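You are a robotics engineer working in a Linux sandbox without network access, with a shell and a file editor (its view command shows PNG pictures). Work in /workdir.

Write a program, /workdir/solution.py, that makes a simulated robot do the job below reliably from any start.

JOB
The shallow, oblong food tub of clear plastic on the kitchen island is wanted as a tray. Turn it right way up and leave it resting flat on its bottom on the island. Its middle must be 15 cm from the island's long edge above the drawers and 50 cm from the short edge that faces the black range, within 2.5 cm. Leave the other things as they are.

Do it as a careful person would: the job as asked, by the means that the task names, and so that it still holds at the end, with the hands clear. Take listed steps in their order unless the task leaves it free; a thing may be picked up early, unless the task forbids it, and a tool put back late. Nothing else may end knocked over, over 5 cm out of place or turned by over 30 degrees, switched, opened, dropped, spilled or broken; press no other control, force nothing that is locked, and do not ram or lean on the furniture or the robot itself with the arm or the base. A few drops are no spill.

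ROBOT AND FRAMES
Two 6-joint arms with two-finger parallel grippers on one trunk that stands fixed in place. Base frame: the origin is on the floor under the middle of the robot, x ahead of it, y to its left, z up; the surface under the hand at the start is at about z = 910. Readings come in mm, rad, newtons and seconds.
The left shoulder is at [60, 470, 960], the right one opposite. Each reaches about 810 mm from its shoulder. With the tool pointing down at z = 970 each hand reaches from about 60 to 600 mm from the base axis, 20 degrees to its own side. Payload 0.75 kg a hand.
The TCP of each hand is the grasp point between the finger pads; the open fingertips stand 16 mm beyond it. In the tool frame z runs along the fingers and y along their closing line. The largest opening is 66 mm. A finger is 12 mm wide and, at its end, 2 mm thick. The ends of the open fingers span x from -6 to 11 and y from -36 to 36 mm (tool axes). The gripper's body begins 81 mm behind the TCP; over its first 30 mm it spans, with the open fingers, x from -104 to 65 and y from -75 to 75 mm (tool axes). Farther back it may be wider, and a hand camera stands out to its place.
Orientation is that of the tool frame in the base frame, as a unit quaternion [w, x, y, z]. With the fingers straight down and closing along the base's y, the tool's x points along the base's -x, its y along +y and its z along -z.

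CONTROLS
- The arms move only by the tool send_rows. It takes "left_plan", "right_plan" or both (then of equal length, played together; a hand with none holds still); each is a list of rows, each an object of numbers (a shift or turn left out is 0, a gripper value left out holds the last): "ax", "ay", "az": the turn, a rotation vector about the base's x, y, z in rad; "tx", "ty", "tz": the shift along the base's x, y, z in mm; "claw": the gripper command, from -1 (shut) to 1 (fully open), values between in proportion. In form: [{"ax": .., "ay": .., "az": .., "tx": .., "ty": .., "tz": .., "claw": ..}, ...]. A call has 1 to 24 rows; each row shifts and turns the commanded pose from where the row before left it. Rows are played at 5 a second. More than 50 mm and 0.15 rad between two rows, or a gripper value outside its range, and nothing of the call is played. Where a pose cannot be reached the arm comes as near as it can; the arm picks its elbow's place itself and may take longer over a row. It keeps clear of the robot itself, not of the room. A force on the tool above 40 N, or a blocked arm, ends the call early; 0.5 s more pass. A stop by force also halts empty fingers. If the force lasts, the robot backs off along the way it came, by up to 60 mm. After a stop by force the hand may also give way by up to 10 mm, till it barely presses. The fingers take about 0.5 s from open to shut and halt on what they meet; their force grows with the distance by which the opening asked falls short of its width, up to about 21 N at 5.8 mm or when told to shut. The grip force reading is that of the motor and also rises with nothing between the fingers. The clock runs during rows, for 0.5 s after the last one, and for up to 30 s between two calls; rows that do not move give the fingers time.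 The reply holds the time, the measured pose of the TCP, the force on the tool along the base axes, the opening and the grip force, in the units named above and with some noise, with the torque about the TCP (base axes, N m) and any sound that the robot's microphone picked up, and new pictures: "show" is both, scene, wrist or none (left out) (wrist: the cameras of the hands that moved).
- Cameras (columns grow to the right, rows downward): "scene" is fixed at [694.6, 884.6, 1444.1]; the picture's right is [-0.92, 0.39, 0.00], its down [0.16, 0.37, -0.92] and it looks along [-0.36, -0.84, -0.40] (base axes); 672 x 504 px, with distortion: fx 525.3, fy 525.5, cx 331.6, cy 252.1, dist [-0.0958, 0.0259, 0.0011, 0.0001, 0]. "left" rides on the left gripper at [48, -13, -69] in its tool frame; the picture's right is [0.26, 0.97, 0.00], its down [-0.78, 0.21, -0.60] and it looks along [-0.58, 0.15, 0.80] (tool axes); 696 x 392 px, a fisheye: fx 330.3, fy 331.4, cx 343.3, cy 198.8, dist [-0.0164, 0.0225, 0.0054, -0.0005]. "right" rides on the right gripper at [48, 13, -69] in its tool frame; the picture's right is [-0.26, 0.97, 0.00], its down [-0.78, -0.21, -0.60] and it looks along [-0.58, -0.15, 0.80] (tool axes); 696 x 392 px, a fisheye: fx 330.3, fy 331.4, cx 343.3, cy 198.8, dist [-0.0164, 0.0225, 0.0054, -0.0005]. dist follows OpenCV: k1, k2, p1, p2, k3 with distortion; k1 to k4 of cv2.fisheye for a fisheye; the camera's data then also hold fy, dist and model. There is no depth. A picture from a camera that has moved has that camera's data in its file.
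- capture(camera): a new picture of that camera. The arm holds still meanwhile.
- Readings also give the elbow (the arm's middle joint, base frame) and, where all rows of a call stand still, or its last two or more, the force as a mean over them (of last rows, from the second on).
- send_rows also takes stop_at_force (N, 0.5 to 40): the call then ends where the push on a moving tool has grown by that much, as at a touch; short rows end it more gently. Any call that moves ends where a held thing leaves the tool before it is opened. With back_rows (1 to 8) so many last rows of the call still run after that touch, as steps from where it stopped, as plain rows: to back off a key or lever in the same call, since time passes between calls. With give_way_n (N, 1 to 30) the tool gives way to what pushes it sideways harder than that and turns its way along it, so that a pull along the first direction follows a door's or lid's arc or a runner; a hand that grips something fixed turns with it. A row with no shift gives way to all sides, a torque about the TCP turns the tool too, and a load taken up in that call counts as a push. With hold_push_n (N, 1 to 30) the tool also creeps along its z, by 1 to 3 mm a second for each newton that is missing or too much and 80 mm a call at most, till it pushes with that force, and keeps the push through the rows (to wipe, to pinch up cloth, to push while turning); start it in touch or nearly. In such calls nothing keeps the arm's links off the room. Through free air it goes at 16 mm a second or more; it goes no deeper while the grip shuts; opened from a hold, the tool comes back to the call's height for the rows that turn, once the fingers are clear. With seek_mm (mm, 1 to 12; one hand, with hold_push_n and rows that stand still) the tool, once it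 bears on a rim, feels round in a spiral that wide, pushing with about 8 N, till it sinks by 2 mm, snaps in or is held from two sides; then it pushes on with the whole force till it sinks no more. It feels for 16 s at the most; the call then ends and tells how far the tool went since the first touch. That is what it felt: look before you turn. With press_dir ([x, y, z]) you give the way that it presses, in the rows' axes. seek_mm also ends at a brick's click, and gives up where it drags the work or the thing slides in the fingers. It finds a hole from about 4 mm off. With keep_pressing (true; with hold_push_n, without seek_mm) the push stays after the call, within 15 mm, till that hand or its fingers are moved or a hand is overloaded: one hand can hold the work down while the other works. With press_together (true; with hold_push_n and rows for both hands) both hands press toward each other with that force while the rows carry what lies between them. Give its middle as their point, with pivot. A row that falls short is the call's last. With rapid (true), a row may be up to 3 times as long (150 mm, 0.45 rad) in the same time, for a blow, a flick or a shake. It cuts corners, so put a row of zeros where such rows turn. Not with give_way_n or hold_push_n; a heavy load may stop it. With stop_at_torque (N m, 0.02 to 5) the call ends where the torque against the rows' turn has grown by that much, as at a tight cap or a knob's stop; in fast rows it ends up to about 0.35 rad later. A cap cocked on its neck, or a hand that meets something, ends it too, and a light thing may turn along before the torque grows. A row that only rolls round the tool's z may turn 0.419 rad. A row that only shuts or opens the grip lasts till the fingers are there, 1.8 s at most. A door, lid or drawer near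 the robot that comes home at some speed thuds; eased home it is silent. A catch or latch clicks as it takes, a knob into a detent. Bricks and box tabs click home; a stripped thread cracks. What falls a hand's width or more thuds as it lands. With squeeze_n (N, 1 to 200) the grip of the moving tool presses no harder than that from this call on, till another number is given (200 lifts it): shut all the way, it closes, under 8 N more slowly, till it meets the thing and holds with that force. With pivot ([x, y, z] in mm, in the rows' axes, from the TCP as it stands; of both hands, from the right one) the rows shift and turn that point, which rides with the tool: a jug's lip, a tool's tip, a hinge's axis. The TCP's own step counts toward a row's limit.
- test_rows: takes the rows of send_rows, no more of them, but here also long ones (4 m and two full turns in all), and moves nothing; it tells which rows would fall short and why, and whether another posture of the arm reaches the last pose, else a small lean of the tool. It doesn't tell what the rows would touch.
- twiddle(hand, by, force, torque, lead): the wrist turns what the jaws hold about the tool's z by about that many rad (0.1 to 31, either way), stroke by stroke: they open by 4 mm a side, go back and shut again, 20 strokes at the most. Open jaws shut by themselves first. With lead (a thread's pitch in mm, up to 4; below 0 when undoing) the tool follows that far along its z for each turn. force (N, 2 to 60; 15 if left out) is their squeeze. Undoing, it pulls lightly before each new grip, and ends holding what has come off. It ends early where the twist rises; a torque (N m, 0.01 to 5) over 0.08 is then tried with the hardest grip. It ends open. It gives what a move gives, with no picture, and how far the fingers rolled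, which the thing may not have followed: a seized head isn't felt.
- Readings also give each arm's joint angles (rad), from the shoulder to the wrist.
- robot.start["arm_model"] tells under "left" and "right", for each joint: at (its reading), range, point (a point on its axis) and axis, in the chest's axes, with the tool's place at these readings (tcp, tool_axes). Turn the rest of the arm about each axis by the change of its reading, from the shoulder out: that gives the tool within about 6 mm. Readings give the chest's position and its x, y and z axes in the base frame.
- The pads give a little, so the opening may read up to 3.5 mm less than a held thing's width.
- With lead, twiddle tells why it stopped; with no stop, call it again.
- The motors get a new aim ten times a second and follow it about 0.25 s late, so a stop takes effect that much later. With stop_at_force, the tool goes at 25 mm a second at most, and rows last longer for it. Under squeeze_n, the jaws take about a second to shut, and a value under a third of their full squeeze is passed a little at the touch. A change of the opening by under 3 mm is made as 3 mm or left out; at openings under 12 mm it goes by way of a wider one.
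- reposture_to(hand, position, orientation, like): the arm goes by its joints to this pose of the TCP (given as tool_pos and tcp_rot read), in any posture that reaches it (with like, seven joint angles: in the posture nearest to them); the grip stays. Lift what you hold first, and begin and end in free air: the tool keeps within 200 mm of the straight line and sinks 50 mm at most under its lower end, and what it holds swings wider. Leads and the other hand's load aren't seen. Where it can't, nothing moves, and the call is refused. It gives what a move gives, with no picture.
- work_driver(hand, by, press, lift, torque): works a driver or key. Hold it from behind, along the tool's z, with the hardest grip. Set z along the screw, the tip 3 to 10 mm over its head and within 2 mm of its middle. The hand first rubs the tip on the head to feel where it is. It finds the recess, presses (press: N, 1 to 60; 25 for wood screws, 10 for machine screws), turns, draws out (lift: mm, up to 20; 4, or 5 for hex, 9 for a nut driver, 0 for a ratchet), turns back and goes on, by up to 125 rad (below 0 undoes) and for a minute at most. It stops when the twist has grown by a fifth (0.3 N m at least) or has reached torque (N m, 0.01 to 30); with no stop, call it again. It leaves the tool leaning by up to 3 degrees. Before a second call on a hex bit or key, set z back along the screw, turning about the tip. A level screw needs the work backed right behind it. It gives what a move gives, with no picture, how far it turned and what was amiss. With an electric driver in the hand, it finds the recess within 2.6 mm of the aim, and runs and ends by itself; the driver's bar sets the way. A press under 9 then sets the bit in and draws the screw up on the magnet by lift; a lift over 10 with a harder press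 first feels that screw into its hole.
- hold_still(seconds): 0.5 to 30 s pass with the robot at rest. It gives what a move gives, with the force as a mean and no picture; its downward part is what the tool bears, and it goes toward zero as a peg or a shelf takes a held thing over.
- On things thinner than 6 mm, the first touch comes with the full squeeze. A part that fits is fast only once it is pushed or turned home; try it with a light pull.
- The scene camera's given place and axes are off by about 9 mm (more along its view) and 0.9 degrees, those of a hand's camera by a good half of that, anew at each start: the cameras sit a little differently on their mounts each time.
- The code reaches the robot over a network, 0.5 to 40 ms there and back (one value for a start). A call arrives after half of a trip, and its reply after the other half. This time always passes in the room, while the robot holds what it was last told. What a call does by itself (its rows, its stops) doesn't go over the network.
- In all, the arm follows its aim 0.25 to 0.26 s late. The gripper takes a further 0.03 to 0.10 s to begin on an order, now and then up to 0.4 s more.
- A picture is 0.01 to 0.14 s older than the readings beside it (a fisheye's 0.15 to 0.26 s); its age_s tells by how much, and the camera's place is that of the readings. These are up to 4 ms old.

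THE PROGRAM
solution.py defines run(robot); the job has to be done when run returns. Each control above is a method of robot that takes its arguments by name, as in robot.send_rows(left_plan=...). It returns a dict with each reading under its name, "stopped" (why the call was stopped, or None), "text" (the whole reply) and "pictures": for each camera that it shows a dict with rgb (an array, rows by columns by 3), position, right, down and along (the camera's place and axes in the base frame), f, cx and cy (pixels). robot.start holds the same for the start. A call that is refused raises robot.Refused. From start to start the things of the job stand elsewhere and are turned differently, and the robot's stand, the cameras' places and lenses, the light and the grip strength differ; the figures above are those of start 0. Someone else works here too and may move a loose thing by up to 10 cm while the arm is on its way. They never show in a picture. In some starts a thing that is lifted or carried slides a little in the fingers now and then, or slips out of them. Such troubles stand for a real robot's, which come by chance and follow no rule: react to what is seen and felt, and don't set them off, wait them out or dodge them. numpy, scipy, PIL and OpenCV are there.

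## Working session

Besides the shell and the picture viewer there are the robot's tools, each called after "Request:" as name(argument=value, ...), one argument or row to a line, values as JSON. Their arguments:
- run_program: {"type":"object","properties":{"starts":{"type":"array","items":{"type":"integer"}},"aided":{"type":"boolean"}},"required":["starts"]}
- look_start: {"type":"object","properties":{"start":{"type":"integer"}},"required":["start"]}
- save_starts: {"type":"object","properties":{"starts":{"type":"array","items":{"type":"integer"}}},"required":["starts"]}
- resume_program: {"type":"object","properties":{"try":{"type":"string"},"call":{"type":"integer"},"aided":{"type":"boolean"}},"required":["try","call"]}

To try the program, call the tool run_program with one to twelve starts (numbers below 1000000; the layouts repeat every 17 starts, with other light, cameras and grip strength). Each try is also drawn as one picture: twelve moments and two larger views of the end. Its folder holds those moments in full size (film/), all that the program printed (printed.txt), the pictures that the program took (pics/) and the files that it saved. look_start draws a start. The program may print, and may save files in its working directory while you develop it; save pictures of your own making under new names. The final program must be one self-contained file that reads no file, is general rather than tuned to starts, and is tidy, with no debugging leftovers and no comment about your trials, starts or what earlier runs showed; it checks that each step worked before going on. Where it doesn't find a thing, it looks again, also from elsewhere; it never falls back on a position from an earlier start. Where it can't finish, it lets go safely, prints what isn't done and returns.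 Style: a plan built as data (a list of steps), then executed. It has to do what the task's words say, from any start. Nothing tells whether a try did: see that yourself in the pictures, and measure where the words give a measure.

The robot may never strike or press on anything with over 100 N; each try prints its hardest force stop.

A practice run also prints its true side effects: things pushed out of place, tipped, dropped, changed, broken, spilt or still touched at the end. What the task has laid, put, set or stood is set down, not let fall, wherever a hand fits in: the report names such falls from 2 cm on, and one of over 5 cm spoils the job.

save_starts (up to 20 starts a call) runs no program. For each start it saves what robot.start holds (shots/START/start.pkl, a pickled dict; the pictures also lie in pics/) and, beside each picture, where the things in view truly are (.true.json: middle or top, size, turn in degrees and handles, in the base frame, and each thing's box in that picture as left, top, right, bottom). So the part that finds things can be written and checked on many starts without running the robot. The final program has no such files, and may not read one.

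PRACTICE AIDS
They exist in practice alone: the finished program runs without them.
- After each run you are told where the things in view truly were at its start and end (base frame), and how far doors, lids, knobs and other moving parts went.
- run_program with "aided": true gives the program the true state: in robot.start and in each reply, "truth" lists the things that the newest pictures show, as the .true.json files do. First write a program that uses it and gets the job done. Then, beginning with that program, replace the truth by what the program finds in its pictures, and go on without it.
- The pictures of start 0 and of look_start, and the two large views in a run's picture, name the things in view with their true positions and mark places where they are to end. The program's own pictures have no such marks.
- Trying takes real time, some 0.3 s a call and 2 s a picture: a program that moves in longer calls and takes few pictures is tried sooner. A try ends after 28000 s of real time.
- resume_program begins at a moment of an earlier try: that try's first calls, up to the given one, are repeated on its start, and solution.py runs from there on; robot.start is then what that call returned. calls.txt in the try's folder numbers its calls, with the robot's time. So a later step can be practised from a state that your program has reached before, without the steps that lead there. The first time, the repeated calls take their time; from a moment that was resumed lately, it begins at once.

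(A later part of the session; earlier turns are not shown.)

View /workdir/runs/011_start3/film.png

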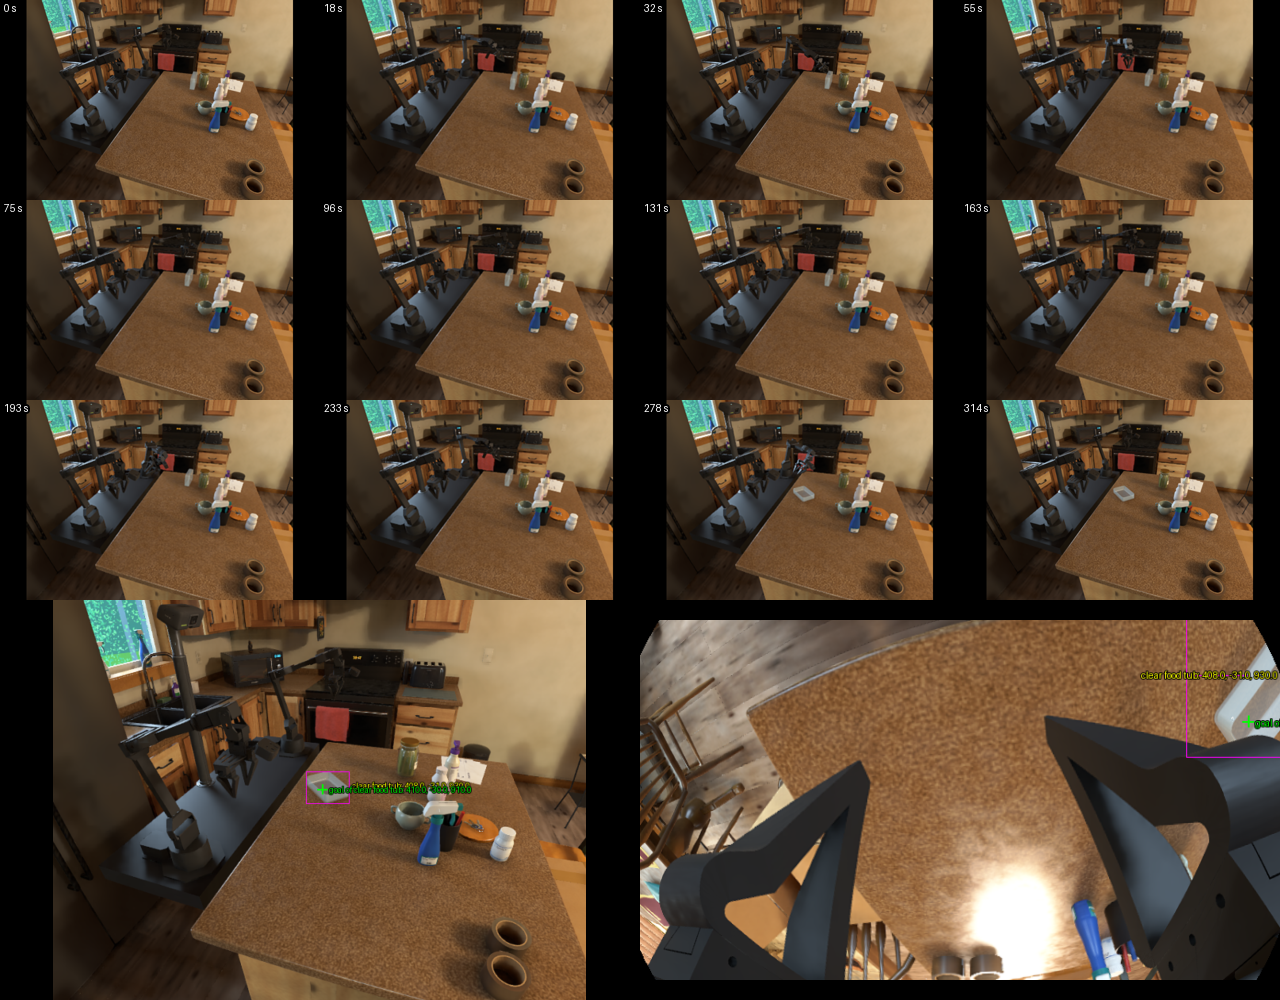

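```bash
cd /workdir/dev; sed -n 1,440p core.py
```

```text
"""Turn the clear food tub right way up and set it down at its place on the kitchen island.

The wrist cameras do the measuring. The speckle of the counter ties their pictures together, which
also brings out the errors of the arm's joints. The island's edges and the tub are then fitted to the
pictures by their outlines. One hand pinches a wall of the tub, turns it upright low over the counter
and sets it down. The steps are listed in PLAN; after a setback the hand lets go and the plan starts
again from what is seen then. Lengths are in mm and angles in rad.
"""
import itertools
from collections import namedtuple

import cv2
import numpy as np
from scipy.optimize import least_squares
from scipy.spatial.transform import Rotation

X, Y, UP = np.eye(3)
LEVEL = X + Y

# The island's frame lies at the corner between the edge over the drawers and the edge that faces
# the range, on the robot's left. Its x points into the top, its y toward the range.
TOP = 910.0
BEVEL = 8.0
PLACE = np.array([150.0, -500.0, 0.0])
PLACE_TOLERANCE = 13.0

# The tub's frame lies at its middle. Its x runs along it, its z out of the opening.
HALF = np.array([85.0, 55.0, 20.0])
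CORNER_RADIUS = 13.0
STANDING = np.pi / 2

ATTEMPTS = 7


class Setback(Exception):
    """A step did not work out."""


# ---------------------------------------------------------------------------------------- geometry

def length(vectors):
    return np.linalg.norm(vectors, axis=-1)


def unit(vectors):
    return vectors / np.maximum(length(vectors), 1e-9)[..., None]


def turn(vector):
    return cv2.Rodrigues(np.asarray(vector, float))[0]


def span(middle, reach, step):
    return middle + np.arange(-round(reach / step), round(reach / step) + 1) * step


def grid(*spans):
    """All combinations of the values of the spans, one to a row."""
    return np.stack(np.meshgrid(*spans, indexing="ij"), -1).reshape(-1, len(spans))


def strung(corners, count):
    """Points along a chain of straight pieces, with the direction at each."""
    share = (np.arange(count)[:, None] + 0.5) / count
    points = [a + (b - a) * share for a, b in zip(corners, corners[1:])]
    return np.concatenate(points), np.repeat(unit(np.diff(corners, axis=0)), count, axis=0)


class Pose:
    """A rigid placement: the position p and the axes R, as columns."""

    def __init__(self, p, R):
        self.p, self.R = np.array(p, float), R

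    def __matmul__(self, other):
        return Pose(self.apply(other.p), self.R @ other.R)

    def apply(self, points):
        return points @ self.R.T + self.p

    def inverse(self):
        return Pose(-self.p @ self.R, self.R.T)

    def moved(self, shift, spin=(0, 0, 0)):
        return Pose(self.p + shift, turn(spin) @ self.R)

    def to(self, other):
        """The shift and the turn that lead from this pose to the other."""
        return other.p - self.p, Rotation.from_matrix(other.R @ self.R.T).as_rotvec()


def evenly(path, pace, turn_pace=0.12):
    """Poses along a path that lie no more than a pace apart."""
    steps = [a.to(b) for a, b in zip(path, path[1:])]
    effort = np.cumsum([0] + [max(length(shift) / pace, length(spin) / turn_pace, 1e-6) for shift, spin in steps])
    poses = []
    for mark in np.interp(np.linspace(0, effort[-1], int(effort[-1]) + 2), effort, range(len(path))):
        k = min(int(mark), len(steps) - 1)
        poses.append(path[k].moved(*(part * (mark - k) for part in steps[k])))
    return poses


# ---------------------------------------------------------------------------------------- pictures

FINGER = np.array([(24.5, 45, -38), (9.8, 34, 15), (0.5, 33, 15), (-10, 33, -46)])
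FINGER_ROOT = np.array([(-30, 36, -110), (-30, 110, -110), (32, 110, -60), (30, 56, -42)])


def blur(image, sigma):
    return cv2.GaussianBlur(image, (0, 0), sigma)


def sample(image, pixels):
    """The values of an image at an array of pixels; zero outside of it."""
    flat = pixels.reshape(-1, 2).astype(np.float32)
    padded = np.resize(flat, (len(flat) // 1000 + 1, 1000, 2))
    return cv2.remap(image, padded, None, cv2.INTER_LINEAR).ravel()[:len(flat)].reshape(pixels.shape[:-1])


class Camera:
    """A wrist camera: its lens, its place on the hand and the pixels that the open fingers leave free."""

    def __init__(self, picture, tool):
        self.focal = np.array([picture["f"], picture["fy"]])
        self.centre = np.array([picture["cx"], picture["cy"]])
        self.dist = list(picture["dist"])
        axes = np.column_stack([picture["right"], picture["down"], picture["along"]])
        told = tool.inverse() @ Pose(picture["position"], Rotation.from_matrix(axes).as_matrix())
        self.mount = self._fit_mount(picture["rgb"], told)
        self.free = self._free_pixels(picture["rgb"].shape[:2])

    def _radius(self, angle):
        return angle * np.polyval([*self.dist[3::-1], 1], angle ** 2)

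    def pixels(self, local):
        """The pixels of points given in the camera's frame."""
        off = np.maximum(np.hypot(local[..., 0], local[..., 1]), 1e-9)
        angle = np.minimum(np.arctan2(off, local[..., 2]), 1.6)
        return local[..., :2] * (self._radius(angle) / off)[..., None] * self.focal + self.centre

    def _fit_mount(self, rgb, told):
        """Shift the told mount till the outline of the dark fingers fits the picture."""
        warm = np.log(np.maximum((blur(rgb.astype(np.float32), 0.9) + 12) @ np.float32([1, 0, -0.5]), 8))
        shift = np.zeros(3)
        for reach, step, width in ((14, 2, 5), (3, 0.5, 2)):
            shifts = grid(*[span(s, reach, step) for s in shift])
            score = -0.002 * (length(shifts) / 5) ** 2
            for side in (-1, 1):
                points, along = strung(FINGER * (1, side, 1), 14)
                local = (points - told.p - shifts[:, None]) @ told.R
                pixels = self.pixels(local)
                out = unit(self.pixels(local + along @ told.R) - pixels)[..., ::-1] * (-side, side) * width
                score += np.tanh((sample(warm, pixels + out) - sample(warm, pixels - out)) / 0.8).mean(1) / 2
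            shift = shifts[score.argmax()]
        return told.moved(shift)

    def _free_pixels(self, shape):
        rows, columns = np.indices(shape)
        hidden = (np.hypot(columns - self.centre[0], rows - self.centre[1]) > 1.08 * self.focal[0]).astype(np.uint8)
        for side in (-1, 1):
            outline = strung(np.vstack([FINGER, FINGER_ROOT, FINGER[:1]]) * (1, side, 1), 25)[0]
            cv2.fillPoly(hidden, [self.pixels(self.mount.inverse().apply(outline)).round().astype(np.int32)], 1)
        return 1 - cv2.dilate(hidden, np.ones((11, 11))).astype(np.float32)


class View:
    """One wrist picture, with the arm's posture as read and the camera's true pose as far as known."""

    def __init__(self, arm, rgb):
        self.arm, self.camera = arm, arm.camera
        self.posture = arm.posture(arm.read_pose())
        self.pose = arm.pose() @ self.camera.mount
        rgb = rgb.astype(np.float32)
        smooth = blur(rgb, 0.9) + 12
        self.light = np.log(blur(rgb.mean(2), 0.8) + 12)
        self.pale = np.log(smooth[..., 2] / smooth[..., :2].mean(2))
        self.counter_pale = np.percentile(self.pale[self.camera.free > 0], 35)

    def project(self, points):
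        return self.camera.pixels(self.pose.inverse().apply(points))

    def rays(self, points):
        return unit(self.pose.inverse().apply(points))

    def shows(self, pixels):
        return sample(self.camera.free, pixels)

    def bare(self, pixels):
        """1 where the pixels have the counter's colour, 0 where they are paler."""
        return np.clip((self.counter_pale + 0.22 - sample(self.pale, pixels)) / 0.12, 0, 1)


# ------------------------------------------------------------------------- tying pictures together

SPECKLE_STEP = 1.5
PATCH = 16
JOINT_SPREAD = np.array([0.008, 0.015, 0.015, 0.03, 0.03, 0.03])
VIEW_SPREAD = np.array([2, 2, 2, 0.01, 0.01, 0.01])

Link = namedtuple("Link", "first second first_rays second_rays")


def speckle_range(view):
    return 1.5 * (view.pose.p[2] - TOP)


def speckle(view, spots):
    """The counter's fine pattern at a raster of spots, and which of them the view shows well."""
    pixels = view.project(spots)
    light = sample(view.light, pixels)
    fine = blur(light, 0.7) - blur(light, 3)
    shown = (view.shows(pixels) > 0.5) & (length(spots[..., :2] - view.pose.p[:2]) < speckle_range(view))
    return fine / np.sqrt(blur(fine ** 2, 5) + 1e-5), shown.astype(np.uint8)


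def match_speckle(first, second, reach):
    """The spots of the counter that both views show, as a link; None if they are too few."""
    spots = np.dstack(np.meshgrid(*[span(m, speckle_range(second), SPECKLE_STEP) for m in second.pose.p[:2]], TOP))
    (image_a, shown_a), (image_b, shown_b) = speckle(first, spots), speckle(second, spots)
    usable = cv2.erode(shown_a & shown_b, np.ones((2 * PATCH, 2 * PATCH)))
    margin = PATCH + reach
    pairs = []
    for row, column in np.argwhere(usable[margin:-margin:PATCH, margin:-margin:PATCH]) * PATCH + margin:
        patch = image_a[row - PATCH:row + PATCH + 1, column - PATCH:column + PATCH + 1]
        window = image_b[row - margin:row + margin + 1, column - margin:column + margin + 1]
        likeness = cv2.matchTemplate(window, patch, cv2.TM_CCOEFF_NORMED)
        _, best, _, (i, j) = cv2.minMaxLoc(likeness)
        if best > 0.42 and 0 < i < 2 * reach and 0 < j < 2 * reach:
            sides = np.array([likeness[j, i - 1:i + 2], likeness[j - 1:j + 2, i]])
            peak = (i, j) + (sides[:, 0] - sides[:, 2]) / (2 * sides @ (1, -2, 1) - 1e-9)
            pairs.append([spots[row, column], spots[row, column] + [*(peak - reach) * SPECKLE_STEP, 0]])
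    if len(pairs) < 8:
        return None
    here, there = np.swapaxes(pairs, 0, 1)
    _, agree = cv2.estimateAffine2D(here[:, :2].copy(), there[:, :2].copy(), ransacReprojThreshold=1 + reach / 8)
    agree = agree.ravel() > 0
    return Link(first, second, first.rays(here[agree]), second.rays(there[agree])) if agree.sum() >= 8 else None


def link_misfit(link):
    eye, directions = link.first.pose.p, link.first_rays @ link.first.pose.R.T
    spots = eye + directions * ((TOP - eye[2]) / directions[:, 2:])
    return (link.second.rays(spots) - link.second_rays).ravel() / 0.002


class Chart:
    """The views of the island's edges and the latest other views, with the links between them."""

    def __init__(self):
        self.anchors, self.latest, self.links = [], [], []

    def add(self, view):
        partners = self.anchors + self.latest[-1:]
        known = any(view.arm in (link.first.arm, link.second.arm) for link in self.links)
        self.latest = self.latest[-4:] + [view]
        kept = [link for link in self.links if {link.first, link.second} <= {*self.anchors, *self.latest}]
        for reach in (16,) if known else (40, 6):
            self.links = kept + list(filter(None, (match_speckle(other, view, reach) for other in partners)))
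            self._adjust()

    def anchor_latest(self):
        self.anchors.append(self.latest.pop())

    def _adjust(self):
        """Find the joint errors, and a little play for each view, under which all links agree."""
        views = self.anchors + self.latest
        arms = list(dict.fromkeys(view.arm for view in views))
        spread = np.array([JOINT_SPREAD] * len(arms) + [VIEW_SPREAD] * len(views))

        def apply(values):
            blocks = values.reshape(-1, 6) * spread
            for arm, errors in zip(arms, blocks):
                arm.errors = errors
            for view, play in zip(views, blocks[len(arms):]):
                tool = view.arm.pose_at(view.posture + view.arm.errors)
                view.pose = tool.moved(play[:3], play[3:]) @ view.camera.mount
            return np.concatenate([values, *map(link_misfit, self.links)])

        apply(least_squares(apply, np.zeros(spread.size), loss="soft_l1", ftol=1e-5, max_nfev=40).x)


# -------------------------------------------------------------------------------------- the island

def rim_support(views, points, inward, width):
    """How much like the rim of the counter each row of points looks, up to 1."""
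    support, seen = 0, 0
    for view in views:
        outer, inner, deep = (view.project(points + inward * d) for d in (-width, width, width + 14))
        shown = view.shows(outer) * view.shows(deep)
        step = np.tanh((sample(view.pale, outer) - sample(view.pale, inner)) / 0.2)
        support = support + (shown * step * view.bare(deep)).sum(-1)
        seen = seen + shown.sum(-1)
    return support / (seen + 10)


def fit_island(views, island, yaw_reach, yaw_step, reach, step):
    """The island's frame near a given one, and the support of the weaker of its two edges.

    The colour changes where the pale bevel of the long edge begins, which is inside of the edge.
    """
    corner, offsets = island.apply(BEVEL * X), span(0, reach, step)[:, None]
    width = max(3, 1.75 * step)
    fits = []
    for yaw in span(0, yaw_reach, yaw_step):
        axes = turn(UP * yaw) @ island.R
        x, y, _ = axes.T
        long = rim_support(views, corner + offsets[:, None] * x - np.linspace(30, 750, 60)[:, None] * y, x, width)
        short = rim_support(views, corner + offsets[:, None] * y + np.linspace(20, 420, 40)[:, None] * x, -y, width)
        found = corner + (offsets[long.argmax()] - BEVEL) * x + offsets[short.argmax()] * y
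        fits.append(([long.max(), short.max()], Pose(found, axes)))
    supports, island = max(fits, key=lambda fit: sum(fit[0]))
    return island, min(supports)


def search_island(views):
    rough, _ = fit_island(views, Pose((300, 450, TOP), np.eye(3)), 0.3, 0.015, 200, 4)
    return refine_island(views, rough)


def refine_island(views, island):
    return fit_island(views, island, 0.016, 0.002, 10, 0.5)


# ----------------------------------------------------------------------------------------- the tub

class Tub(namedtuple("Tub", "place yaw tilt support", defaults=[0.0])):
    """How the tub rests: a tilt of 0 is flat on its bottom, STANDING is on a long side."""

    @property
    def pose(self):
        axes = turn(UP * self.yaw) @ turn(-X * self.tilt)
        return Pose([*self.place[:2], TOP + np.abs(axes[2]) @ HALF], axes)


def tub_edges():
    """Points on the tub's edges: place, direction, the normals of both faces, and the length stood for."""
    angles = np.radians(np.arange(15, 360, 30))
    radial = np.column_stack([np.cos(angles), np.sin(angles), 0 * angles])
    ring = np.sign(radial) * (HALF - CORNER_RADIUS) + radial * CORNER_RADIUS * 1.03
    pieces = np.roll(ring, -1, 0) - ring
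    normals = np.cross(unit(pieces), UP)
    edges = []
    for k, (start, piece) in enumerate(zip(ring, pieces)):
        count = int(np.ceil(length(piece) / 16))
        for share, side in itertools.product((np.arange(count) + 0.5) / count, (-UP, UP)):
            edges.append((start + piece * share + side * HALF, unit(piece), normals[k], side, length(piece) / count))
        edges += [(start + side * HALF / 2, UP, normals[k - 1], normals[k], HALF[2]) for side in (-UP, UP)]
    return [np.array(column, np.float32) for column in zip(*edges)]


TUB_EDGES = tub_edges()


def outline_support(views, axes, centres, width):
    """How well the views show a pale tub with these axes at each of the centres, up to 1."""
    points, along, first, second = (part @ axes.T.astype(np.float32) for part in TUB_EDGES[:4])
    support, seen, whole = np.zeros((3, len(centres)))
    for view in views:
        sight = (centres - view.pose.p).astype(np.float32)[:, None] + points
        k, edge = np.nonzero((sight * first).sum(-1) * (sight * second).sum(-1) < 0)
        sight = sight[k, edge]
        out = np.cross(along[edge], sight)
        extent = TUB_EDGES[4][edge] * length(out) / length(sight) ** 2
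        out = unit(out) * np.sign((out * (first + second)[edge]).sum(-1, keepdims=True))
        out *= np.maximum(width, 1.5 * length(sight) / view.camera.focal[0])[:, None]
        outer, inner = (view.camera.pixels((sight + side * out) @ view.pose.R) for side in (1, -1))
        shown = view.shows(outer) * view.shows(inner)
        step = np.tanh((sample(view.pale, inner) - sample(view.pale, outer)) / 0.25) - 0.3 * view.bare(inner)
        for total, values in ((support, shown * step), (seen, shown), (whole, 1)):
            total += np.bincount(k, extent * values, len(centres))
    return support / np.maximum(0.8 * seen + 0.2 * whole, 1e-6)


def rank_tubs(views, places, yaws, tilt, width):
    """For each place the best fitting tub, the best of all first. Leaning is less likely than resting."""
    poses = [Tub((0, 0), yaw, tilt).pose for yaw in yaws]
    support = np.array([outline_support(views, pose.R, places + pose.p, width) for pose in poses])
    support -= 0.04 * (0 < tilt < STANDING)
    return [Tub(places[k], yaws[support[:, k].argmax()], tilt, support[:, k].max())
            for k in np.argsort(-support.max(0))]


def places_around(middle, reach, step):
    return grid(span(middle[0], reach, step), span(middle[1], reach, step), [0.0])


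def refine_tub(views, tub):
    for step in (4, 1.5, 0.5):
        yaws = span(tub.yaw, step / 27, step / 81)
        tub = rank_tubs(views, places_around(tub.place, 3 * step, step), yaws, tub.tilt, max(step, 1.5))[0]
    return tub


def search_tub(views, middle, reach, tilts, yaws=None):
    """The ways of resting near the middle that fit the views best, the best of all first."""
    places = places_around(middle, reach, 10)
    rough = []
    for tilt in tilts:
        pixels = [view.project(places + Tub((0, 0), 0, tilt).pose.p) for view in views]
        likely = np.all([view.bare(p) * view.shows(p) < 0.5 for view, p in zip(views, pixels)], 0)
        likely &= np.any([sample(np.ones_like(view.pale), p) > 0 for view, p in zip(views, pixels)], 0)
        if likely.any():
            around = np.arange(32 if 0 < tilt < STANDING else 16) * np.pi / 16
            ranked = rank_tubs(views, places[likely], around if yaws is None else yaws, tilt, 9)
            rough += apart(ranked, 3)
    rough.sort(key=lambda tub: -tub.support)
    return sorted((refine_tub(views, tub) for tub in rough[:8]), key=lambda tub: -tub.support)


def apart(tubs, count):
    """The first few of the tubs that lie at different places."""
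    chosen = []
    for tub in tubs:
        if len(chosen) < count and all(length(tub.place - other.place) > 50 for other in chosen):
            chosen.append(tub)
    return chosen


def opening_evidence(views, pose):
    """Above 0 if the tub opens along its z, below if the other way: one layer is less pale than two."""
    spots = grid(span(0, HALF[0] - 10, 5), span(0, HALF[1] - 10, 5), [0.0])
    weighted, weight = 0, 1e-6
    for view in views:
        eye = pose.inverse().apply(view.pose.p)
        paleness = []
        for side in (UP, -UP):
            face = spots + side * HALF
            other_face = face - (face - eye) * 2 * face[:, 2:] / (face[:, 2:] - eye[2] + 1e-6)
            pixels = view.project(pose.apply(face))
            alone = (np.abs(other_face[:, :2]) > HALF[:2] + 4).any(1) & (view.shows(pixels) > 0.9)
            paleness.append(sample(view.pale, pixels[alone]))
        count = min(map(len, paleness))
        if count >= 8:
            weighted += count * (np.median(paleness[1]) - np.median(paleness[0]))
            weight += count
    return weighted / weight


def facing_its_opening(views, tub):
    """A standing tub has the same outline both ways; in doubt it opens toward the robot."""
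```

```bash
cd /workdir/dev; sed -n 441,900p core.py
```

```text
    toward_robot = tub.pose.R[:, 2] @ unit(-tub.place)
    if tub.tilt == STANDING and opening_evidence(views, tub.pose) + 0.08 * toward_robot < 0:
        return tub._replace(yaw=tub.yaw + np.pi)
    return tub


# ---------------------------------------------------------------------------------------- the arms

# A posture is: swing of the arm, rise of the upper arm, bend of the elbow, roll, pitch and spin.
LOWEST_POSTURE = np.array([-1.5, 0.25, 0.35, -2.8, 0.3, -2.93])
HIGHEST_POSTURE = np.array([1.5, 2.6, 2.6, 2.8, 2.1, 2.93])
STRETCHED_TOOL = turn(Y * np.pi / 2)
HAND_HULL = np.vstack([grid([-6, 11], [-36, 36], [16]), grid([-25, 25], [-75, 75], [-81, -115]),
                       grid([-104, 65], [-25, 25], [-88]), grid([65], [-25, 25], [-69]),
                       grid([-118], [-25, 25], [-125]), grid([-35, 35], [-40, 40], [-200])])
TRAVEL_HEIGHT = 170
VANTAGES = [(170, 330), (210, 300), (250, 280), (300, 270), (360, 270), (430, 270)]
SHUT, AJAR, OPEN = -1.0, -0.2, 1.0


def hand_height(pose):
    return pose.apply(HAND_HULL)[:, 2].min() - TOP


class Arm:
    """One arm. Poses given to it and taken from it are true ones: its joint errors are allowed for."""

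    def __init__(self, robot, hand):
        self.robot, self.hand, self.reading = robot, hand, robot.start
        model = robot.start["arm_model"][hand]
        chain = np.array([*np.array(model["point"])[[1, 3, 5]], model["tcp"]])
        self.shoulder = chain[0] + robot.start["chest position"]
        self.bones = length(np.diff(chain, axis=0))
        self.errors = np.zeros(6)
        self.home = self.command = self.read_pose()
        self.camera = Camera(robot.start["pictures"][hand], self.home)

    def pose_at(self, posture):
        upper = turn(UP * posture[0]) @ turn(-Y * posture[1])
        fore = upper @ turn(Y * posture[2])
        hand = fore @ turn(X * posture[3]) @ turn(Y * posture[4]) @ turn(X * posture[5])
        return Pose(self.shoulder + self.bones @ [upper[:, 0], fore[:, 0], hand[:, 0]], hand @ STRETCHED_TOOL)

    def posture(self, pose):
        """The posture for a pose, with the elbow up; a stretched one if the pose is too far."""
        upper, fore, hand = self.bones
        wrist = pose.p - hand * pose.R[:, 2] - self.shoulder
        bend = np.arccos(np.clip((wrist @ wrist - upper ** 2 - fore ** 2) / (2 * upper * fore), -1, 1))
        swing = np.arctan2(wrist[1], wrist[0])
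        rise = np.arcsin(unit(wrist)[2]) + np.arctan2(fore * np.sin(bend), upper + fore * np.cos(bend))
        rest = (turn(UP * swing) @ turn(Y * (bend - rise))).T @ pose.R @ STRETCHED_TOOL.T
        return np.array([swing, rise, bend, np.arctan2(rest[1, 0], -rest[2, 0]),
                         np.arccos(np.clip(rest[0, 0], -1, 1)), np.arctan2(rest[0, 1], rest[0, 2])])

    def ease(self, poses):
        """The least bend of the elbow over the poses; 0 if one is out of reach or too near the counter."""
        postures = np.array([self.posture(pose) for pose in poses])
        allowed = ((postures >= LOWEST_POSTURE) & (postures <= HIGHEST_POSTURE)).all()
        unbroken = (np.abs(np.diff(postures, axis=0)) < 2).all()
        return postures[:, 2].min() if allowed and unbroken and min(map(hand_height, poses)) > 5 else 0

    def read_pose(self):
        w, x, y, z = self.reading[self.hand + "_tcp_rot"]
        return Pose(self.reading[self.hand + "_tool_pos"], Rotation.from_quat([x, y, z, w]).as_matrix())

    def pose(self):
        return self.pose_at(self.posture(self.read_pose()) + self.errors)

    def aim(self):
        return self.pose_at(self.posture(self.command) + self.errors)

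    def gap(self):
        return self.reading[self.hand + "_finger_gap"]

    def grip_force(self):
        return self.reading[self.hand + "_grip_force"]

    def send(self, rows, **options):
        self.reading = self.robot.send_rows(**{self.hand + "_plan": rows}, **options)
        if self.reading["stopped"] or "out of reach" in self.reading["text"]:
            self.command = self.read_pose()
            raise Setback(self.reading["stopped"] or "a pose was out of reach")

    def claw(self, value):
        self.send([{"claw": value}] * 3)

    def follow(self, path, pace, **options):
        """Move through the poses, by a pace for each row at most, and come to rest."""
        commands = evenly([self.command] + [self.pose_at(self.posture(pose) - self.errors) for pose in path], pace)
        commands += commands[-1:] * 2
        for first in range(0, len(commands) - 1, 24):
            part = commands[first:first + 25]
            self.send([dict(zip(("tx", "ty", "tz", "ax", "ay", "az"), np.concatenate(a.to(b)).tolist()))
                       for a, b in zip(part, part[1:])], **options)
            self.command = part[-1]
        shift, spin = self.read_pose().to(self.command)
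        if length(shift) > 60 or length(spin) > 0.3:
            self.command = self.read_pose()
            raise Setback("the hand did not get where it was sent")

    def travel(self, goal):
        """Go to a pose joint by joint, arching over the things on the counter."""
        start, end = self.posture(self.aim()), self.posture(goal)
        needed = min(hand_height(self.aim()), hand_height(goal), TRAVEL_HEIGHT) - 1
        for arch in np.arange(0, 0.6, 0.05):
            path = [self.pose_at(start + (end - start) * share + arch * np.sin(np.pi * share) * np.eye(6)[1])
                    for share in np.linspace(0, 1, 31)]
            if min(map(hand_height, path)) >= needed:
                return self.follow(path, 40)
        raise Setback("there is no clear way for the hand")

    def rise(self):
        """Lift the hand to the height of travel, drawing it in a little."""
        missing = TRAVEL_HEIGHT - hand_height(self.aim())
        if missing > 10:
            inward = unit((self.shoulder - self.aim().p) * LEVEL)
            self.follow([self.aim().moved(missing * (UP + 0.4 * inward))], 25)

    def vantage(self, spot, swing):
        """A pose from which the camera sees the spot between the fingers, or None."""
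        ahead = turn(UP * swing) @ unit((spot - self.shoulder) * LEVEL)
        for (back, height), down in itertools.product(VANTAGES, (X, ahead)):
            eye = spot * LEVEL - back * ahead + (TOP + height) * UP
            along = unit(spot - eye)
            right = unit(np.cross(down, along))
            pose = Pose(eye, np.column_stack([right, np.cross(along, right), along])) @ self.camera.mount.inverse()
            if self.ease([pose]) > 0.5:
                return pose
        return None

    def look(self):
        return View(self, self.robot.capture(camera=self.hand)["pictures"][self.hand]["rgb"])


# ---------------------------------------------------------------------------------- choosing a grip

GRIP_DEPTH = 14
CARRY_HEIGHT = 38

# Out of the opening, up, and toward the shoulder, from where the hand grips.
HOVER, NEAR, READY = (70, 150, 45), (70, 70, 0), (48, 12, 0)

# The grip is the hand's pose in the tub's frame, and the swing is how far the tub turns about the
# vertical. In a watched move the camera has the tub in view as the hand comes near.
Move = namedtuple("Move", "arm grip swing watched")


def grips():
    """All ways to pinch the middle of a wall through the opening, with the fingers leaning along it."""
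    for normal, lean, side in itertools.product((X, -X, Y, -Y), np.radians(span(0, 45, 15)), (1, -1)):
        along = np.cross(UP, normal)
        y, z = side * normal, along * np.sin(lean) - UP * np.cos(lean)
        point = normal * (HALF - 1) + UP * (HALF[2] - GRIP_DEPTH) - along * 7 * np.sin(lean)
        yield Pose(point, np.column_stack([np.cross(y, z), y, z]))


def stand_off(arm, tub, grip, distances):
    out, up, back = distances
    hand, opening = tub.pose @ grip, tub.pose.R[:, 2]
    return hand.moved(out * opening + up * (1 - 0.7 * opening[2]) * UP + back * unit((arm.shoulder - hand.p) * LEVEL))


def carry_path(tub, grip, swing, goal):
    """The tub's poses from just off its rest to just over the goal, with the wrist on a straight line."""
    wrist = grip.apply(-200 * UP)
    first = tub.pose.moved(50 * tub.pose.R[:, 2] * LEVEL).apply(wrist)
    last = Tub(goal, tub.yaw + swing, 0).pose.apply(wrist)
    path = []
    for share in np.linspace(0, 1, 21):
        pose = Tub((0, 0), tub.yaw + swing * share, tub.tilt * max(0, 1 - 1.3 * share)).pose
        path.append(pose.moved((first + (last - first) * share - pose.apply(wrist)) * LEVEL + CARRY_HEIGHT * UP))
    return path


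def keeps_in_front(path, tub, island):
    """Whether the carried tub stays out of the part of the island behind its rest, where other things stand."""
    def depth(pose):
        local = island.inverse() @ pose
        return local.p[0] + np.abs(local.R[0]) @ HALF

    return max(map(depth, path)) <= max(depth(tub.pose), PLACE[0] + length(HALF)) + 8


def choose_move(arms, tub, island):
    """The easiest move whose looks, grip, carry and set-down all lie within reach; the first arm is preferred."""
    goal = island.apply(PLACE)
    rated = []
    for arm, grip in itertools.product(arms, grips()):
        hand = tub.pose @ grip
        steepness = -(hand @ arm.camera.mount).R[2, 2]
        ease = arm.ease([stand_off(arm, tub, grip, distances) for distances in (HOVER, NEAR, READY)] + [hand])
        if not ease:
            continue
        for swing in np.radians(span(0, 150, 10)):
            ease_there = arm.ease([Tub(goal, tub.yaw + swing, 0).pose @ grip])
            if ease_there:
                rating = min(ease, 0.8) + min(ease_there, 1.0) + 2 * steepness - 0.1 * abs(swing) + (arm is arms[0])
                rated.append((rating, Move(arm, grip, swing, steepness > 0.88)))
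    for _, move in sorted(rated, key=lambda pair: -pair[0]):
        path = carry_path(tub, move.grip, move.swing, goal)
        if keeps_in_front(path, tub, island) and move.arm.ease([pose @ move.grip for pose in path]):
            return move
    raise Setback("no hand can take the tub as it lies")


# ----------------------------------------------------------------------------------------- the job

EDGE_SPOTS = [(430, 30), (440, 230), (370, 360), (350, 120), (480, 420)]
TUB_SPOTS = grid([300, 130], [-300, -500, -120, -680], [0.0])
EDGE_SEEN, TUB_HINTED, TUB_SEEN = 0.25, 0.35, 0.55


class Job:
    """What is known of the island and the tub, and the steps that act on it."""

    def __init__(self, robot):
        self.arms = [Arm(robot, hand) for hand in ("left", "right")]
        self.chart = Chart()
        self.island = None
        self.tub = None
        self.tub_seen = False
        self.move = None
        self.engaged = False

    @property
    def arm(self):
        return self.arms[0]

    def use(self, arm):
        if arm is not self.arm:
            self.park()
            self.arms.reverse()

    def park(self):
        self.arm.travel(self.arm.home)

    def look(self):
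        view = self.arm.look()
        self.chart.add(view)
        if self.island:
            self.island, _ = refine_island(self.chart.anchors, self.island)
        return view

    def look_at(self, spot, swing=0.0):
        for arm in self.arms:
            pose = arm.vantage(spot, swing)
            if pose:
                self.use(arm)
                arm.travel(pose)
                return self.look()
        return None

    def miss(self):
        return length((self.tub.place - self.island.apply(PLACE)) * LEVEL)

    def find_island(self):
        if self.island:
            return
        self.chart = Chart()
        for spot in EDGE_SPOTS:
            if self.look_at(np.array([*spot, TOP])):
                self.chart.anchor_latest()
            if sum(len(link.first_rays) for link in self.chart.links) >= 30:
                island, support = search_island(self.chart.anchors)
                if support > EDGE_SEEN:
                    self.island = island
                    return
        raise Setback("the edges are not to be seen")

    def find_tub(self):
        """Look where the tub should be, then all over, till two views from different sides agree on it."""
        if self.tub_seen:
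            return
        expected = [self.tub.pose.p] if self.tub else []
        for spot in expected + list(self.island.apply(TUB_SPOTS)):
            view = self.look_at(spot, -0.35)
            hints = search_tub([view], spot, 220, np.linspace(0, STANDING, 3)) if view else []
            if any(hint.support > TUB_HINTED and self.confirm(hint, view) for hint in apart(hints, 2)):
                return
        raise Setback("the tub is not to be seen")

    def confirm(self, hint, view):
        views = [view]
        for swing in (0.35, -0.15):
            views = list(filter(None, [views[-1], self.look_at(hint.pose.p, swing)]))
            tubs = search_tub(views, hint.place, 60, np.linspace(0, STANDING, 7))
            if len(views) == 2 and tubs and tubs[0].support > TUB_SEEN:
                self.tub, self.tub_seen = facing_its_opening(views, tubs[0]), True
                break
        return self.tub_seen

    def choose_grip(self):
        self.tub_seen = False
        self.move = choose_move(self.arms, self.tub, self.island)
        self.use(self.move.arm)

    def hover(self):
        self.arm.travel(stand_off(self.arm, self.tub, self.move.grip, HOVER))
        self.follow_tub()

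    def approach(self, distances):
        self.arm.follow([stand_off(self.arm, self.tub, self.move.grip, distances)], 25)
        self.follow_tub()

    def follow_tub(self):
        """Measure the tub anew, and check that it has not been moved."""
        if not self.move.watched:
            return
        before = self.tub
        tubs = search_tub([self.look()], before.place, 120, [before.tilt], span(before.yaw, 0.6, 0.15))
        if not tubs or tubs[0].support < TUB_SEEN:
            raise Setback("the tub is no longer where it was")
        self.tub = tubs[0]
        if length(self.tub.place - before.place) > 15 or abs(self.tub.yaw - before.yaw) > 0.15:
            raise Setback("the tub has been moved")

    def straddle(self):
        goal, opening = self.tub.pose @ self.move.grip, self.tub.pose.R[:, 2]
        self.engaged = True
        self.arm.follow([goal], 10)
        if (self.arm.pose().p - goal.p) @ opening > 8:
            self.arm.follow([goal.moved(-6 * opening)], 4)
        if (self.arm.pose().p - goal.p) @ opening > 12:
            raise Setback("the fingers do not get in")

    def pinch(self):
        """Shut the fingers. That draws the wall between them; along the wall the tub stays put."""
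        self.arm.claw(SHUT)
        self.check_hold()
        grip = self.move.grip
        off = self.tub.pose.inverse().apply(self.arm.pose().p) - grip.p
        self.move = self.move._replace(grip=grip.moved(off - (off @ grip.R[:, 1]) * grip.R[:, 1]))

    def check_hold(self):
        if self.arm.grip_force() < 6:
            self.arm.claw(SHUT)
        if not 0.8 < self.arm.gap() < 8:
            raise Setback("the wall is not between the fingers")

    def carry(self, part, pace):
        path = carry_path(self.tub, self.move.grip, self.move.swing, self.island.apply(PLACE))
        self.arm.follow([pose @ self.move.grip for pose in path[part]], pace)
        self.check_hold()

    def held_height(self, hand):
        pose = hand @ self.move.grip.inverse()
        return pose.p[2] - np.abs(pose.R[2]) @ HALF - TOP

    def set_down(self):
        aim = self.arm.aim()
        self.arm.follow([aim.moved(-(self.held_height(aim) + 4) * UP)], 5, stop_at_force=25)
        if self.held_height(self.arm.pose()) > 18:
            raise Setback("the tub does not get down to the counter")

    def let_go(self):
        """Open the fingers, draw them out of the opening and lift the hand clear."""
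        if self.engaged:
            pose = self.arm.pose() @ self.move.grip.inverse()
            self.tub = self.tub._replace(place=pose.p * LEVEL)
            self.arm.claw(AJAR)
            self.arm.follow([self.arm.aim().moved(60 * pose.R[:, 2] + 15 * UP)], 15)
            self.engaged = False
        self.arm.rise()
        if self.arm.gap() < 60:
            self.arm.claw(OPEN)

    def check_place(self):
        if self.tub.tilt:
            raise Setback("the tub does not lie flat")
        if self.miss() > PLACE_TOLERANCE:
            raise Setback(f"the tub lies {self.miss():.0f} mm off its place")

    def put_down_what_is_held(self):
        if self.engaged and 0.8 < self.arm.gap() < 60 and self.arm.grip_force() > 6:
            self.set_down()


Step = namedtuple("Step", "name action arguments", defaults=[()])

PLAN = [
    Step("find the island's edges", Job.find_island),
    Step("find the tub", Job.find_tub),
    Step("choose a grip", Job.choose_grip),
    Step("hover over the tub", Job.hover),
    Step("come near the tub", Job.approach, (NEAR,)),
    Step("line up with its wall", Job.approach, (READY,)),
    Step("straddle the wall", Job.straddle),
    Step("pinch the wall", Job.pinch),
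    Step("lift the tub", Job.carry, (slice(0, 1), 12)),
    Step("turn it right way up and carry it", Job.carry, (slice(1, None), 16)),
    Step("set it down", Job.set_down),
    Step("let go", Job.let_go),
    Step("look at the tub", Job.find_tub),
    Step("check its place", Job.check_place),
]

RECOVERY = [
    Step("put down what is held", Job.put_down_what_is_held),
    Step("let go", Job.let_go),
]

ENDING = [Step("take the hand away", Job.park)]


def execute(steps, job, robot):
    """Carry out the steps up to the first that fails, and tell what went wrong, if anything."""
    for step in steps:
        try:
            step.action(job, *step.arguments)
        except (Setback, robot.Refused) as setback:
            trouble = f"{step.name}: {str(setback).splitlines()[0]}"
            print("Setback at", trouble)
            return trouble
    return None


def run(robot):
    job = Job(robot)
    for _ in range(ATTEMPTS):
        trouble = execute(PLAN, job, robot)
        if not trouble:
            print(f"Done: the tub rests flat on its bottom, {job.miss():.0f} mm from its place.")
            break
        for step in RECOVERY:
            execute([step], job, robot)
    else:
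        print(f"Not done: the tub is not known to rest on its bottom at its place ({trouble}).")
    execute(ENDING, job, robot)
```

```bash
cd /workdir/dev; cat harness.py scen.py mk.sh brief.sh t12.py; ls /workdir /workdir/runs
```

```text
# ===== development harness (not part of the final program) =====
import sys as _sys, time as _time, pickle as _pickle, traceback as _tb
_run = run
def _wrap(cls, name, after):
    f = getattr(cls, name)
    def g(*a, **k):
        t = _time.process_time(); out = f(*a, **k); after(out, _time.process_time() - t, *a, **k); return out
    setattr(cls, name, g)
_me = _sys.modules.get(__name__)
def _fmt(t): return f"({t.place[0]:.0f},{t.place[1]:.0f}) yaw {np.degrees(t.yaw):.0f} tilt {np.degrees(t.tilt):.0f} s {t.support:.2f}"
_search_tub, _search_island, _choose = search_tub, search_island, choose_move
def search_tub(views, middle, reach, tilts, yaws=None):
    t = _time.process_time(); out = _search_tub(views, middle, reach, tilts, yaws)
    ev = f"open {opening_evidence(views, out[0].pose):.2f}" if out and len(views) == 2 else ""
    print(f"   search n={len(views)} r={reach} {_time.process_time()-t:.1f}s:", " | ".join(map(_fmt, out[:3])), ev); return out
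def search_island(views):
    out = _search_island(views); print("   island", out[0].p.round(1), f"yaw {np.degrees(np.arctan2(out[0].R[1,0], out[0].R[0,0])):.1f} s {out[1]:.2f}"); return out
def choose_move(arms, tub, island):
    m = _choose(arms, tub, island); h = tub.pose @ m.grip
    print("   move", m.arm.hand, m.grip.p.round(), "z", h.R[:, 2].round(2), f"swing {np.degrees(m.swing):.0f}", m.arm.posture(h).round(2), "corner", island.p.round(1)); return m
def _added(out, dt, chart, view):
    r = np.concatenate([link_misfit(l) for l in chart.links]) if chart.links else np.zeros(1)
    print(f"   view {dt:.1f}s links", [len(l.first_rays) for l in chart.links if l.second is view], f"rms {np.sqrt((r**2).mean()):.2f}", np.degrees(view.arm.errors).round(1), f"pale {view.counter_pale:.2f}")
_wrap(Chart, "add", _added)
class _Proxy:
    def __init__(s, robot): s.r = robot; s.start = robot.start; s.Refused = robot.Refused; s.log = [("start", dict(robot.start))]; s.step = ""
    def send_rows(s, **k):
        r = s.r.send_rows(**k); s.log.append((s.step, dict(r))); return r
    def capture(s, **k):
        r = s.r.capture(**k); s.log.append((s.step, dict(r))); return r
HOOKS = {}
def _traced(step, proxy):
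    def action(job, *a):
        proxy.step = step.name
        if ("before", step.name) in HOOKS: HOOKS.pop(("before", step.name))(job)
        try: step.action(job, *a)
        finally:
            arm = job.arm; r = arm.reading; sh, sp = arm.command.to(arm.read_pose())
            T = [t for t in r.get("truth", []) if "tub" in t["name"]]
            print(f"{step.name[:22]:22s} t {r['t']:.1f}", arm.hand, arm.pose().p.round(), "lag", sh.round(), r[arm.hand + "_wrist_force"], "gap", arm.gap(), arm.grip_force(), (T[0]["centre"], T[0]["yaw"], T[0]["tilt"]) if T else "")
    return step._replace(action=action)
def run(robot):
    proxy = _Proxy(robot); old = _sys.stdout; _sys.stdout = open("out.txt", "w"); np.set_printoptions(suppress=True, linewidth=200)
    saved = [list(L) for L in (PLAN, RECOVERY, ENDING)]
    for L in (PLAN, RECOVERY, ENDING): L[:] = [_traced(s, proxy) for s in L]
    try:
        if "scenario" in globals(): scenario(proxy)
        _run(proxy)
    except Exception: _tb.print_exc(file=_sys.stdout)
    finally:
        for L, s in zip((PLAN, RECOVERY, ENDING), saved): L[:] = s
        _sys.stdout.close(); _sys.stdout = old; _pickle.dump(proxy.log, open("log.pkl", "wb"))
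        print("".join(l[:150] + ("\n" if len(l) > 150 else "") for l in open("out.txt") if l.startswith(("Setback", "Done", "Not done", "Trace"))), end="")
def scenario(proxy):
    pic = proxy.start["pictures"]["scene"]
    rng = np.random.default_rng(int(abs(pic["position"][0]) * 1000 + abs(pic["position"][2]) * 10) + SALT)
    kind = KINDS[rng.integers(len(KINDS))]
    if kind == "drop":
        where = int(rng.choice(DROPS)); print("Setback-scenario drop at row", where)
        send = proxy.send_rows; state = {"done": False, "rows": 0}
        def patched(**k):
            key = [x for x in k if x.endswith("_plan")][0]; rows = k[key]; hand = key[:-5]
            if state["done"] or not proxy.step.startswith(("lift", "turn")) or "claw" in rows[0]: return send(**k)
            rows = [r for r in rows]
            if state["rows"] + len(rows) <= where:
                state["rows"] += len(rows); return send(**k)
            n = max(1, where - state["rows"]); state["done"] = True
            part = [dict(r) for r in rows[:n + 2]]
            part[max(0, min(n, len(part) - 1) - 1)]["claw"] = -0.6
            send(**{key: part})
            r = send(**{key: [{"claw": -1}] * 2}, show="scene")
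            cmd = JOB[0].arm.command
            for row in part: cmd = cmd.moved([row[x] for x in ("tx", "ty", "tz")], [row[x] for x in ("ax", "ay", "az")])
            JOB[0].arm.reading = r
            sh, sp = cmd.to(JOB[0].arm.read_pose())
            send(**{key: [dict(zip(("tx", "ty", "tz", "ax", "ay", "az"), np.r_[sh, sp].tolist()))]})
            r = dict(r); r["stopped"] = "simulated: the held thing left the tool"; return r
        proxy.send_rows = patched
        HOOKS[("before", "find the tub")] = lambda job: JOB.append(job)
    if kind == "move":
        step = str(rng.choice(MOVE_STEPS)); a = rng.uniform(-1.9, 1.9); d = rng.uniform(30, 100); dy = rng.uniform(-0.3, 0.3)
        shift = d * np.array([np.cos(a), np.sin(a), 0]); print("Setback-scenario belief off before", step, shift.round(), round(dy, 2))
        def hook(job): job.tub = job.tub._replace(place=job.tub.place + shift, yaw=job.tub.yaw + dy)
        HOOKS[("before", step)] = hook
JOB = []
#!/bin/bash
cd /workdir/dev; if [ -n "$1" ]; then (cat core.py harness.py scen.py; echo "$1") > ../solution.py; else cat core.py harness.py > ../solution.py; fi
#!/bin/bash
# brief.sh RUN : one line per key event
for d in /workdir/runs/$1_start*; do echo "== $(basename $d)"; grep -E "^(Setback|Done|Not done|Trace|   move|   search n=2|pinch|turn it)" $d/out.txt | sed -E 's/ lag .*gap/ gap/; s/ corner.*//; s/\| [^|]*( open [-0-9.]*)$/\1/' | cut -c1-${2:-150}; done
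from core import *
import pickle,time
np.set_printoptions(suppress=True,linewidth=200,precision=2)
class R: pass
r=R(); r.start=pickle.load(open('../shots/0/start.pkl','rb')); arms=[Arm(r,'left'),Arm(r,'right')]; a=arms[0]
for s in EDGE_SPOTS:
    p=a.vantage(np.array([*s,TOP]),0); print(s,(p@a.camera.mount).p.round() if p else None,a.posture(p) if p else '')
rng=np.random.default_rng(0)
for cx,cy in ((260,470),(310,420),(260,420),(310,520),(260,520),(310,470)):
    isl=Pose((cx,cy,TOP),np.eye(3)); tub=Tub(np.array([cx+357,cy-270,0.]),np.radians(89),STANDING)
    t=time.time(); m=choose_move(arms,tub,isl); h=tub.pose@m.grip
    print((cx,cy),m.arm.hand,m.grip.p,h.R[:,2],h.R[:,0],np.degrees(m.swing),m.arm.posture(h),m.arm.posture(Tub(isl.apply(PLACE),tub.yaw+m.swing,0).pose@m.grip),round(time.time()-t,2))
    print('   vantages',[[ (''.join(b.hand[0] for b in arms if b.vantage(s,w))) for w in(-.35,.35)] for s in [tub.pose.p,isl.apply(PLACE)+20*UP,*isl.apply(TUB_SPOTS)]])
    for label,gen in (('moved',lambda:Tub(tub.place+100*np.sqrt(rng.random())*turn(UP*rng.uniform(1.4,4.9))[:,0],tub.yaw+rng.uniform(-.5,.5),STANDING)),
                      ('lean',lambda:Tub(tub.place+[rng.uniform(-40,0),rng.uniform(-30,30),0],tub.yaw+rng.uniform(-.3,.3),rng.choice(np.linspace(0,STANDING,7)[1:-1]))),
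                      ('flat on way',lambda:(lambda k:Tub((tub.place-20*X)*(1-k)+k*isl.apply(PLACE)*LEVEL+rng.normal(0,20,3)*LEVEL,tub.yaw+k*1.7+rng.normal(0,.3),0))(rng.random())),
                      ('stand on way',lambda:(lambda k:Tub((tub.place-50*X)*(1-k)+k*isl.apply(PLACE)*LEVEL+rng.normal(0,20,3)*LEVEL,tub.yaw+k*1.7+rng.normal(0,.2),STANDING))(rng.random()*.4)),
                      ('flat goal',lambda:Tub(isl.apply(PLACE)*LEVEL+rng.uniform(-70,70,3)*LEVEL,rng.uniform(0,3.14),0))):
        out=[]
        for _ in range(25):
            T=gen()
            try: m=choose_move(arms,T,isl); out.append(m.arm.hand[0].upper() if m.watched else m.arm.hand[0])
            except Setback: out.append('-'); print('      fail',label,(T.place-[cx,cy,0]).round(),round(np.degrees(T.yaw)),round(np.degrees(T.tilt))) if out.count('-')<4 else 0
        print('  ',label,''.join(out))
/workdir:
dev
pics
runs
shots
solution.py
start0

/workdir/runs:
002_start13
003_start0
004_start0
004_start7
005_start0
005_start13
005_start7
006_start1
006_start10
006_start11
006_start12
006_start14
006_start2
006_start3
006_start4
006_start5
006_start6
006_start8
006_start9
007_start101
007_start1010
007_start15
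007_start16
007_start202
007_start303
007_start404
007_start505
007_start606
007_start707
007_start808
007_start909
008_start0
008_start13
008_start707
009_start0
009_start13
009_start707
010_start0
010_start1
010_start13
010_start2
010_start3
010_start4
010_start5
010_start6
010_start7
010_start9
011_start0
011_start1
011_start13
011_start14
011_start15
011_start2
011_start3
011_start5
011_start6
011_start7
011_start8
011_start9
```

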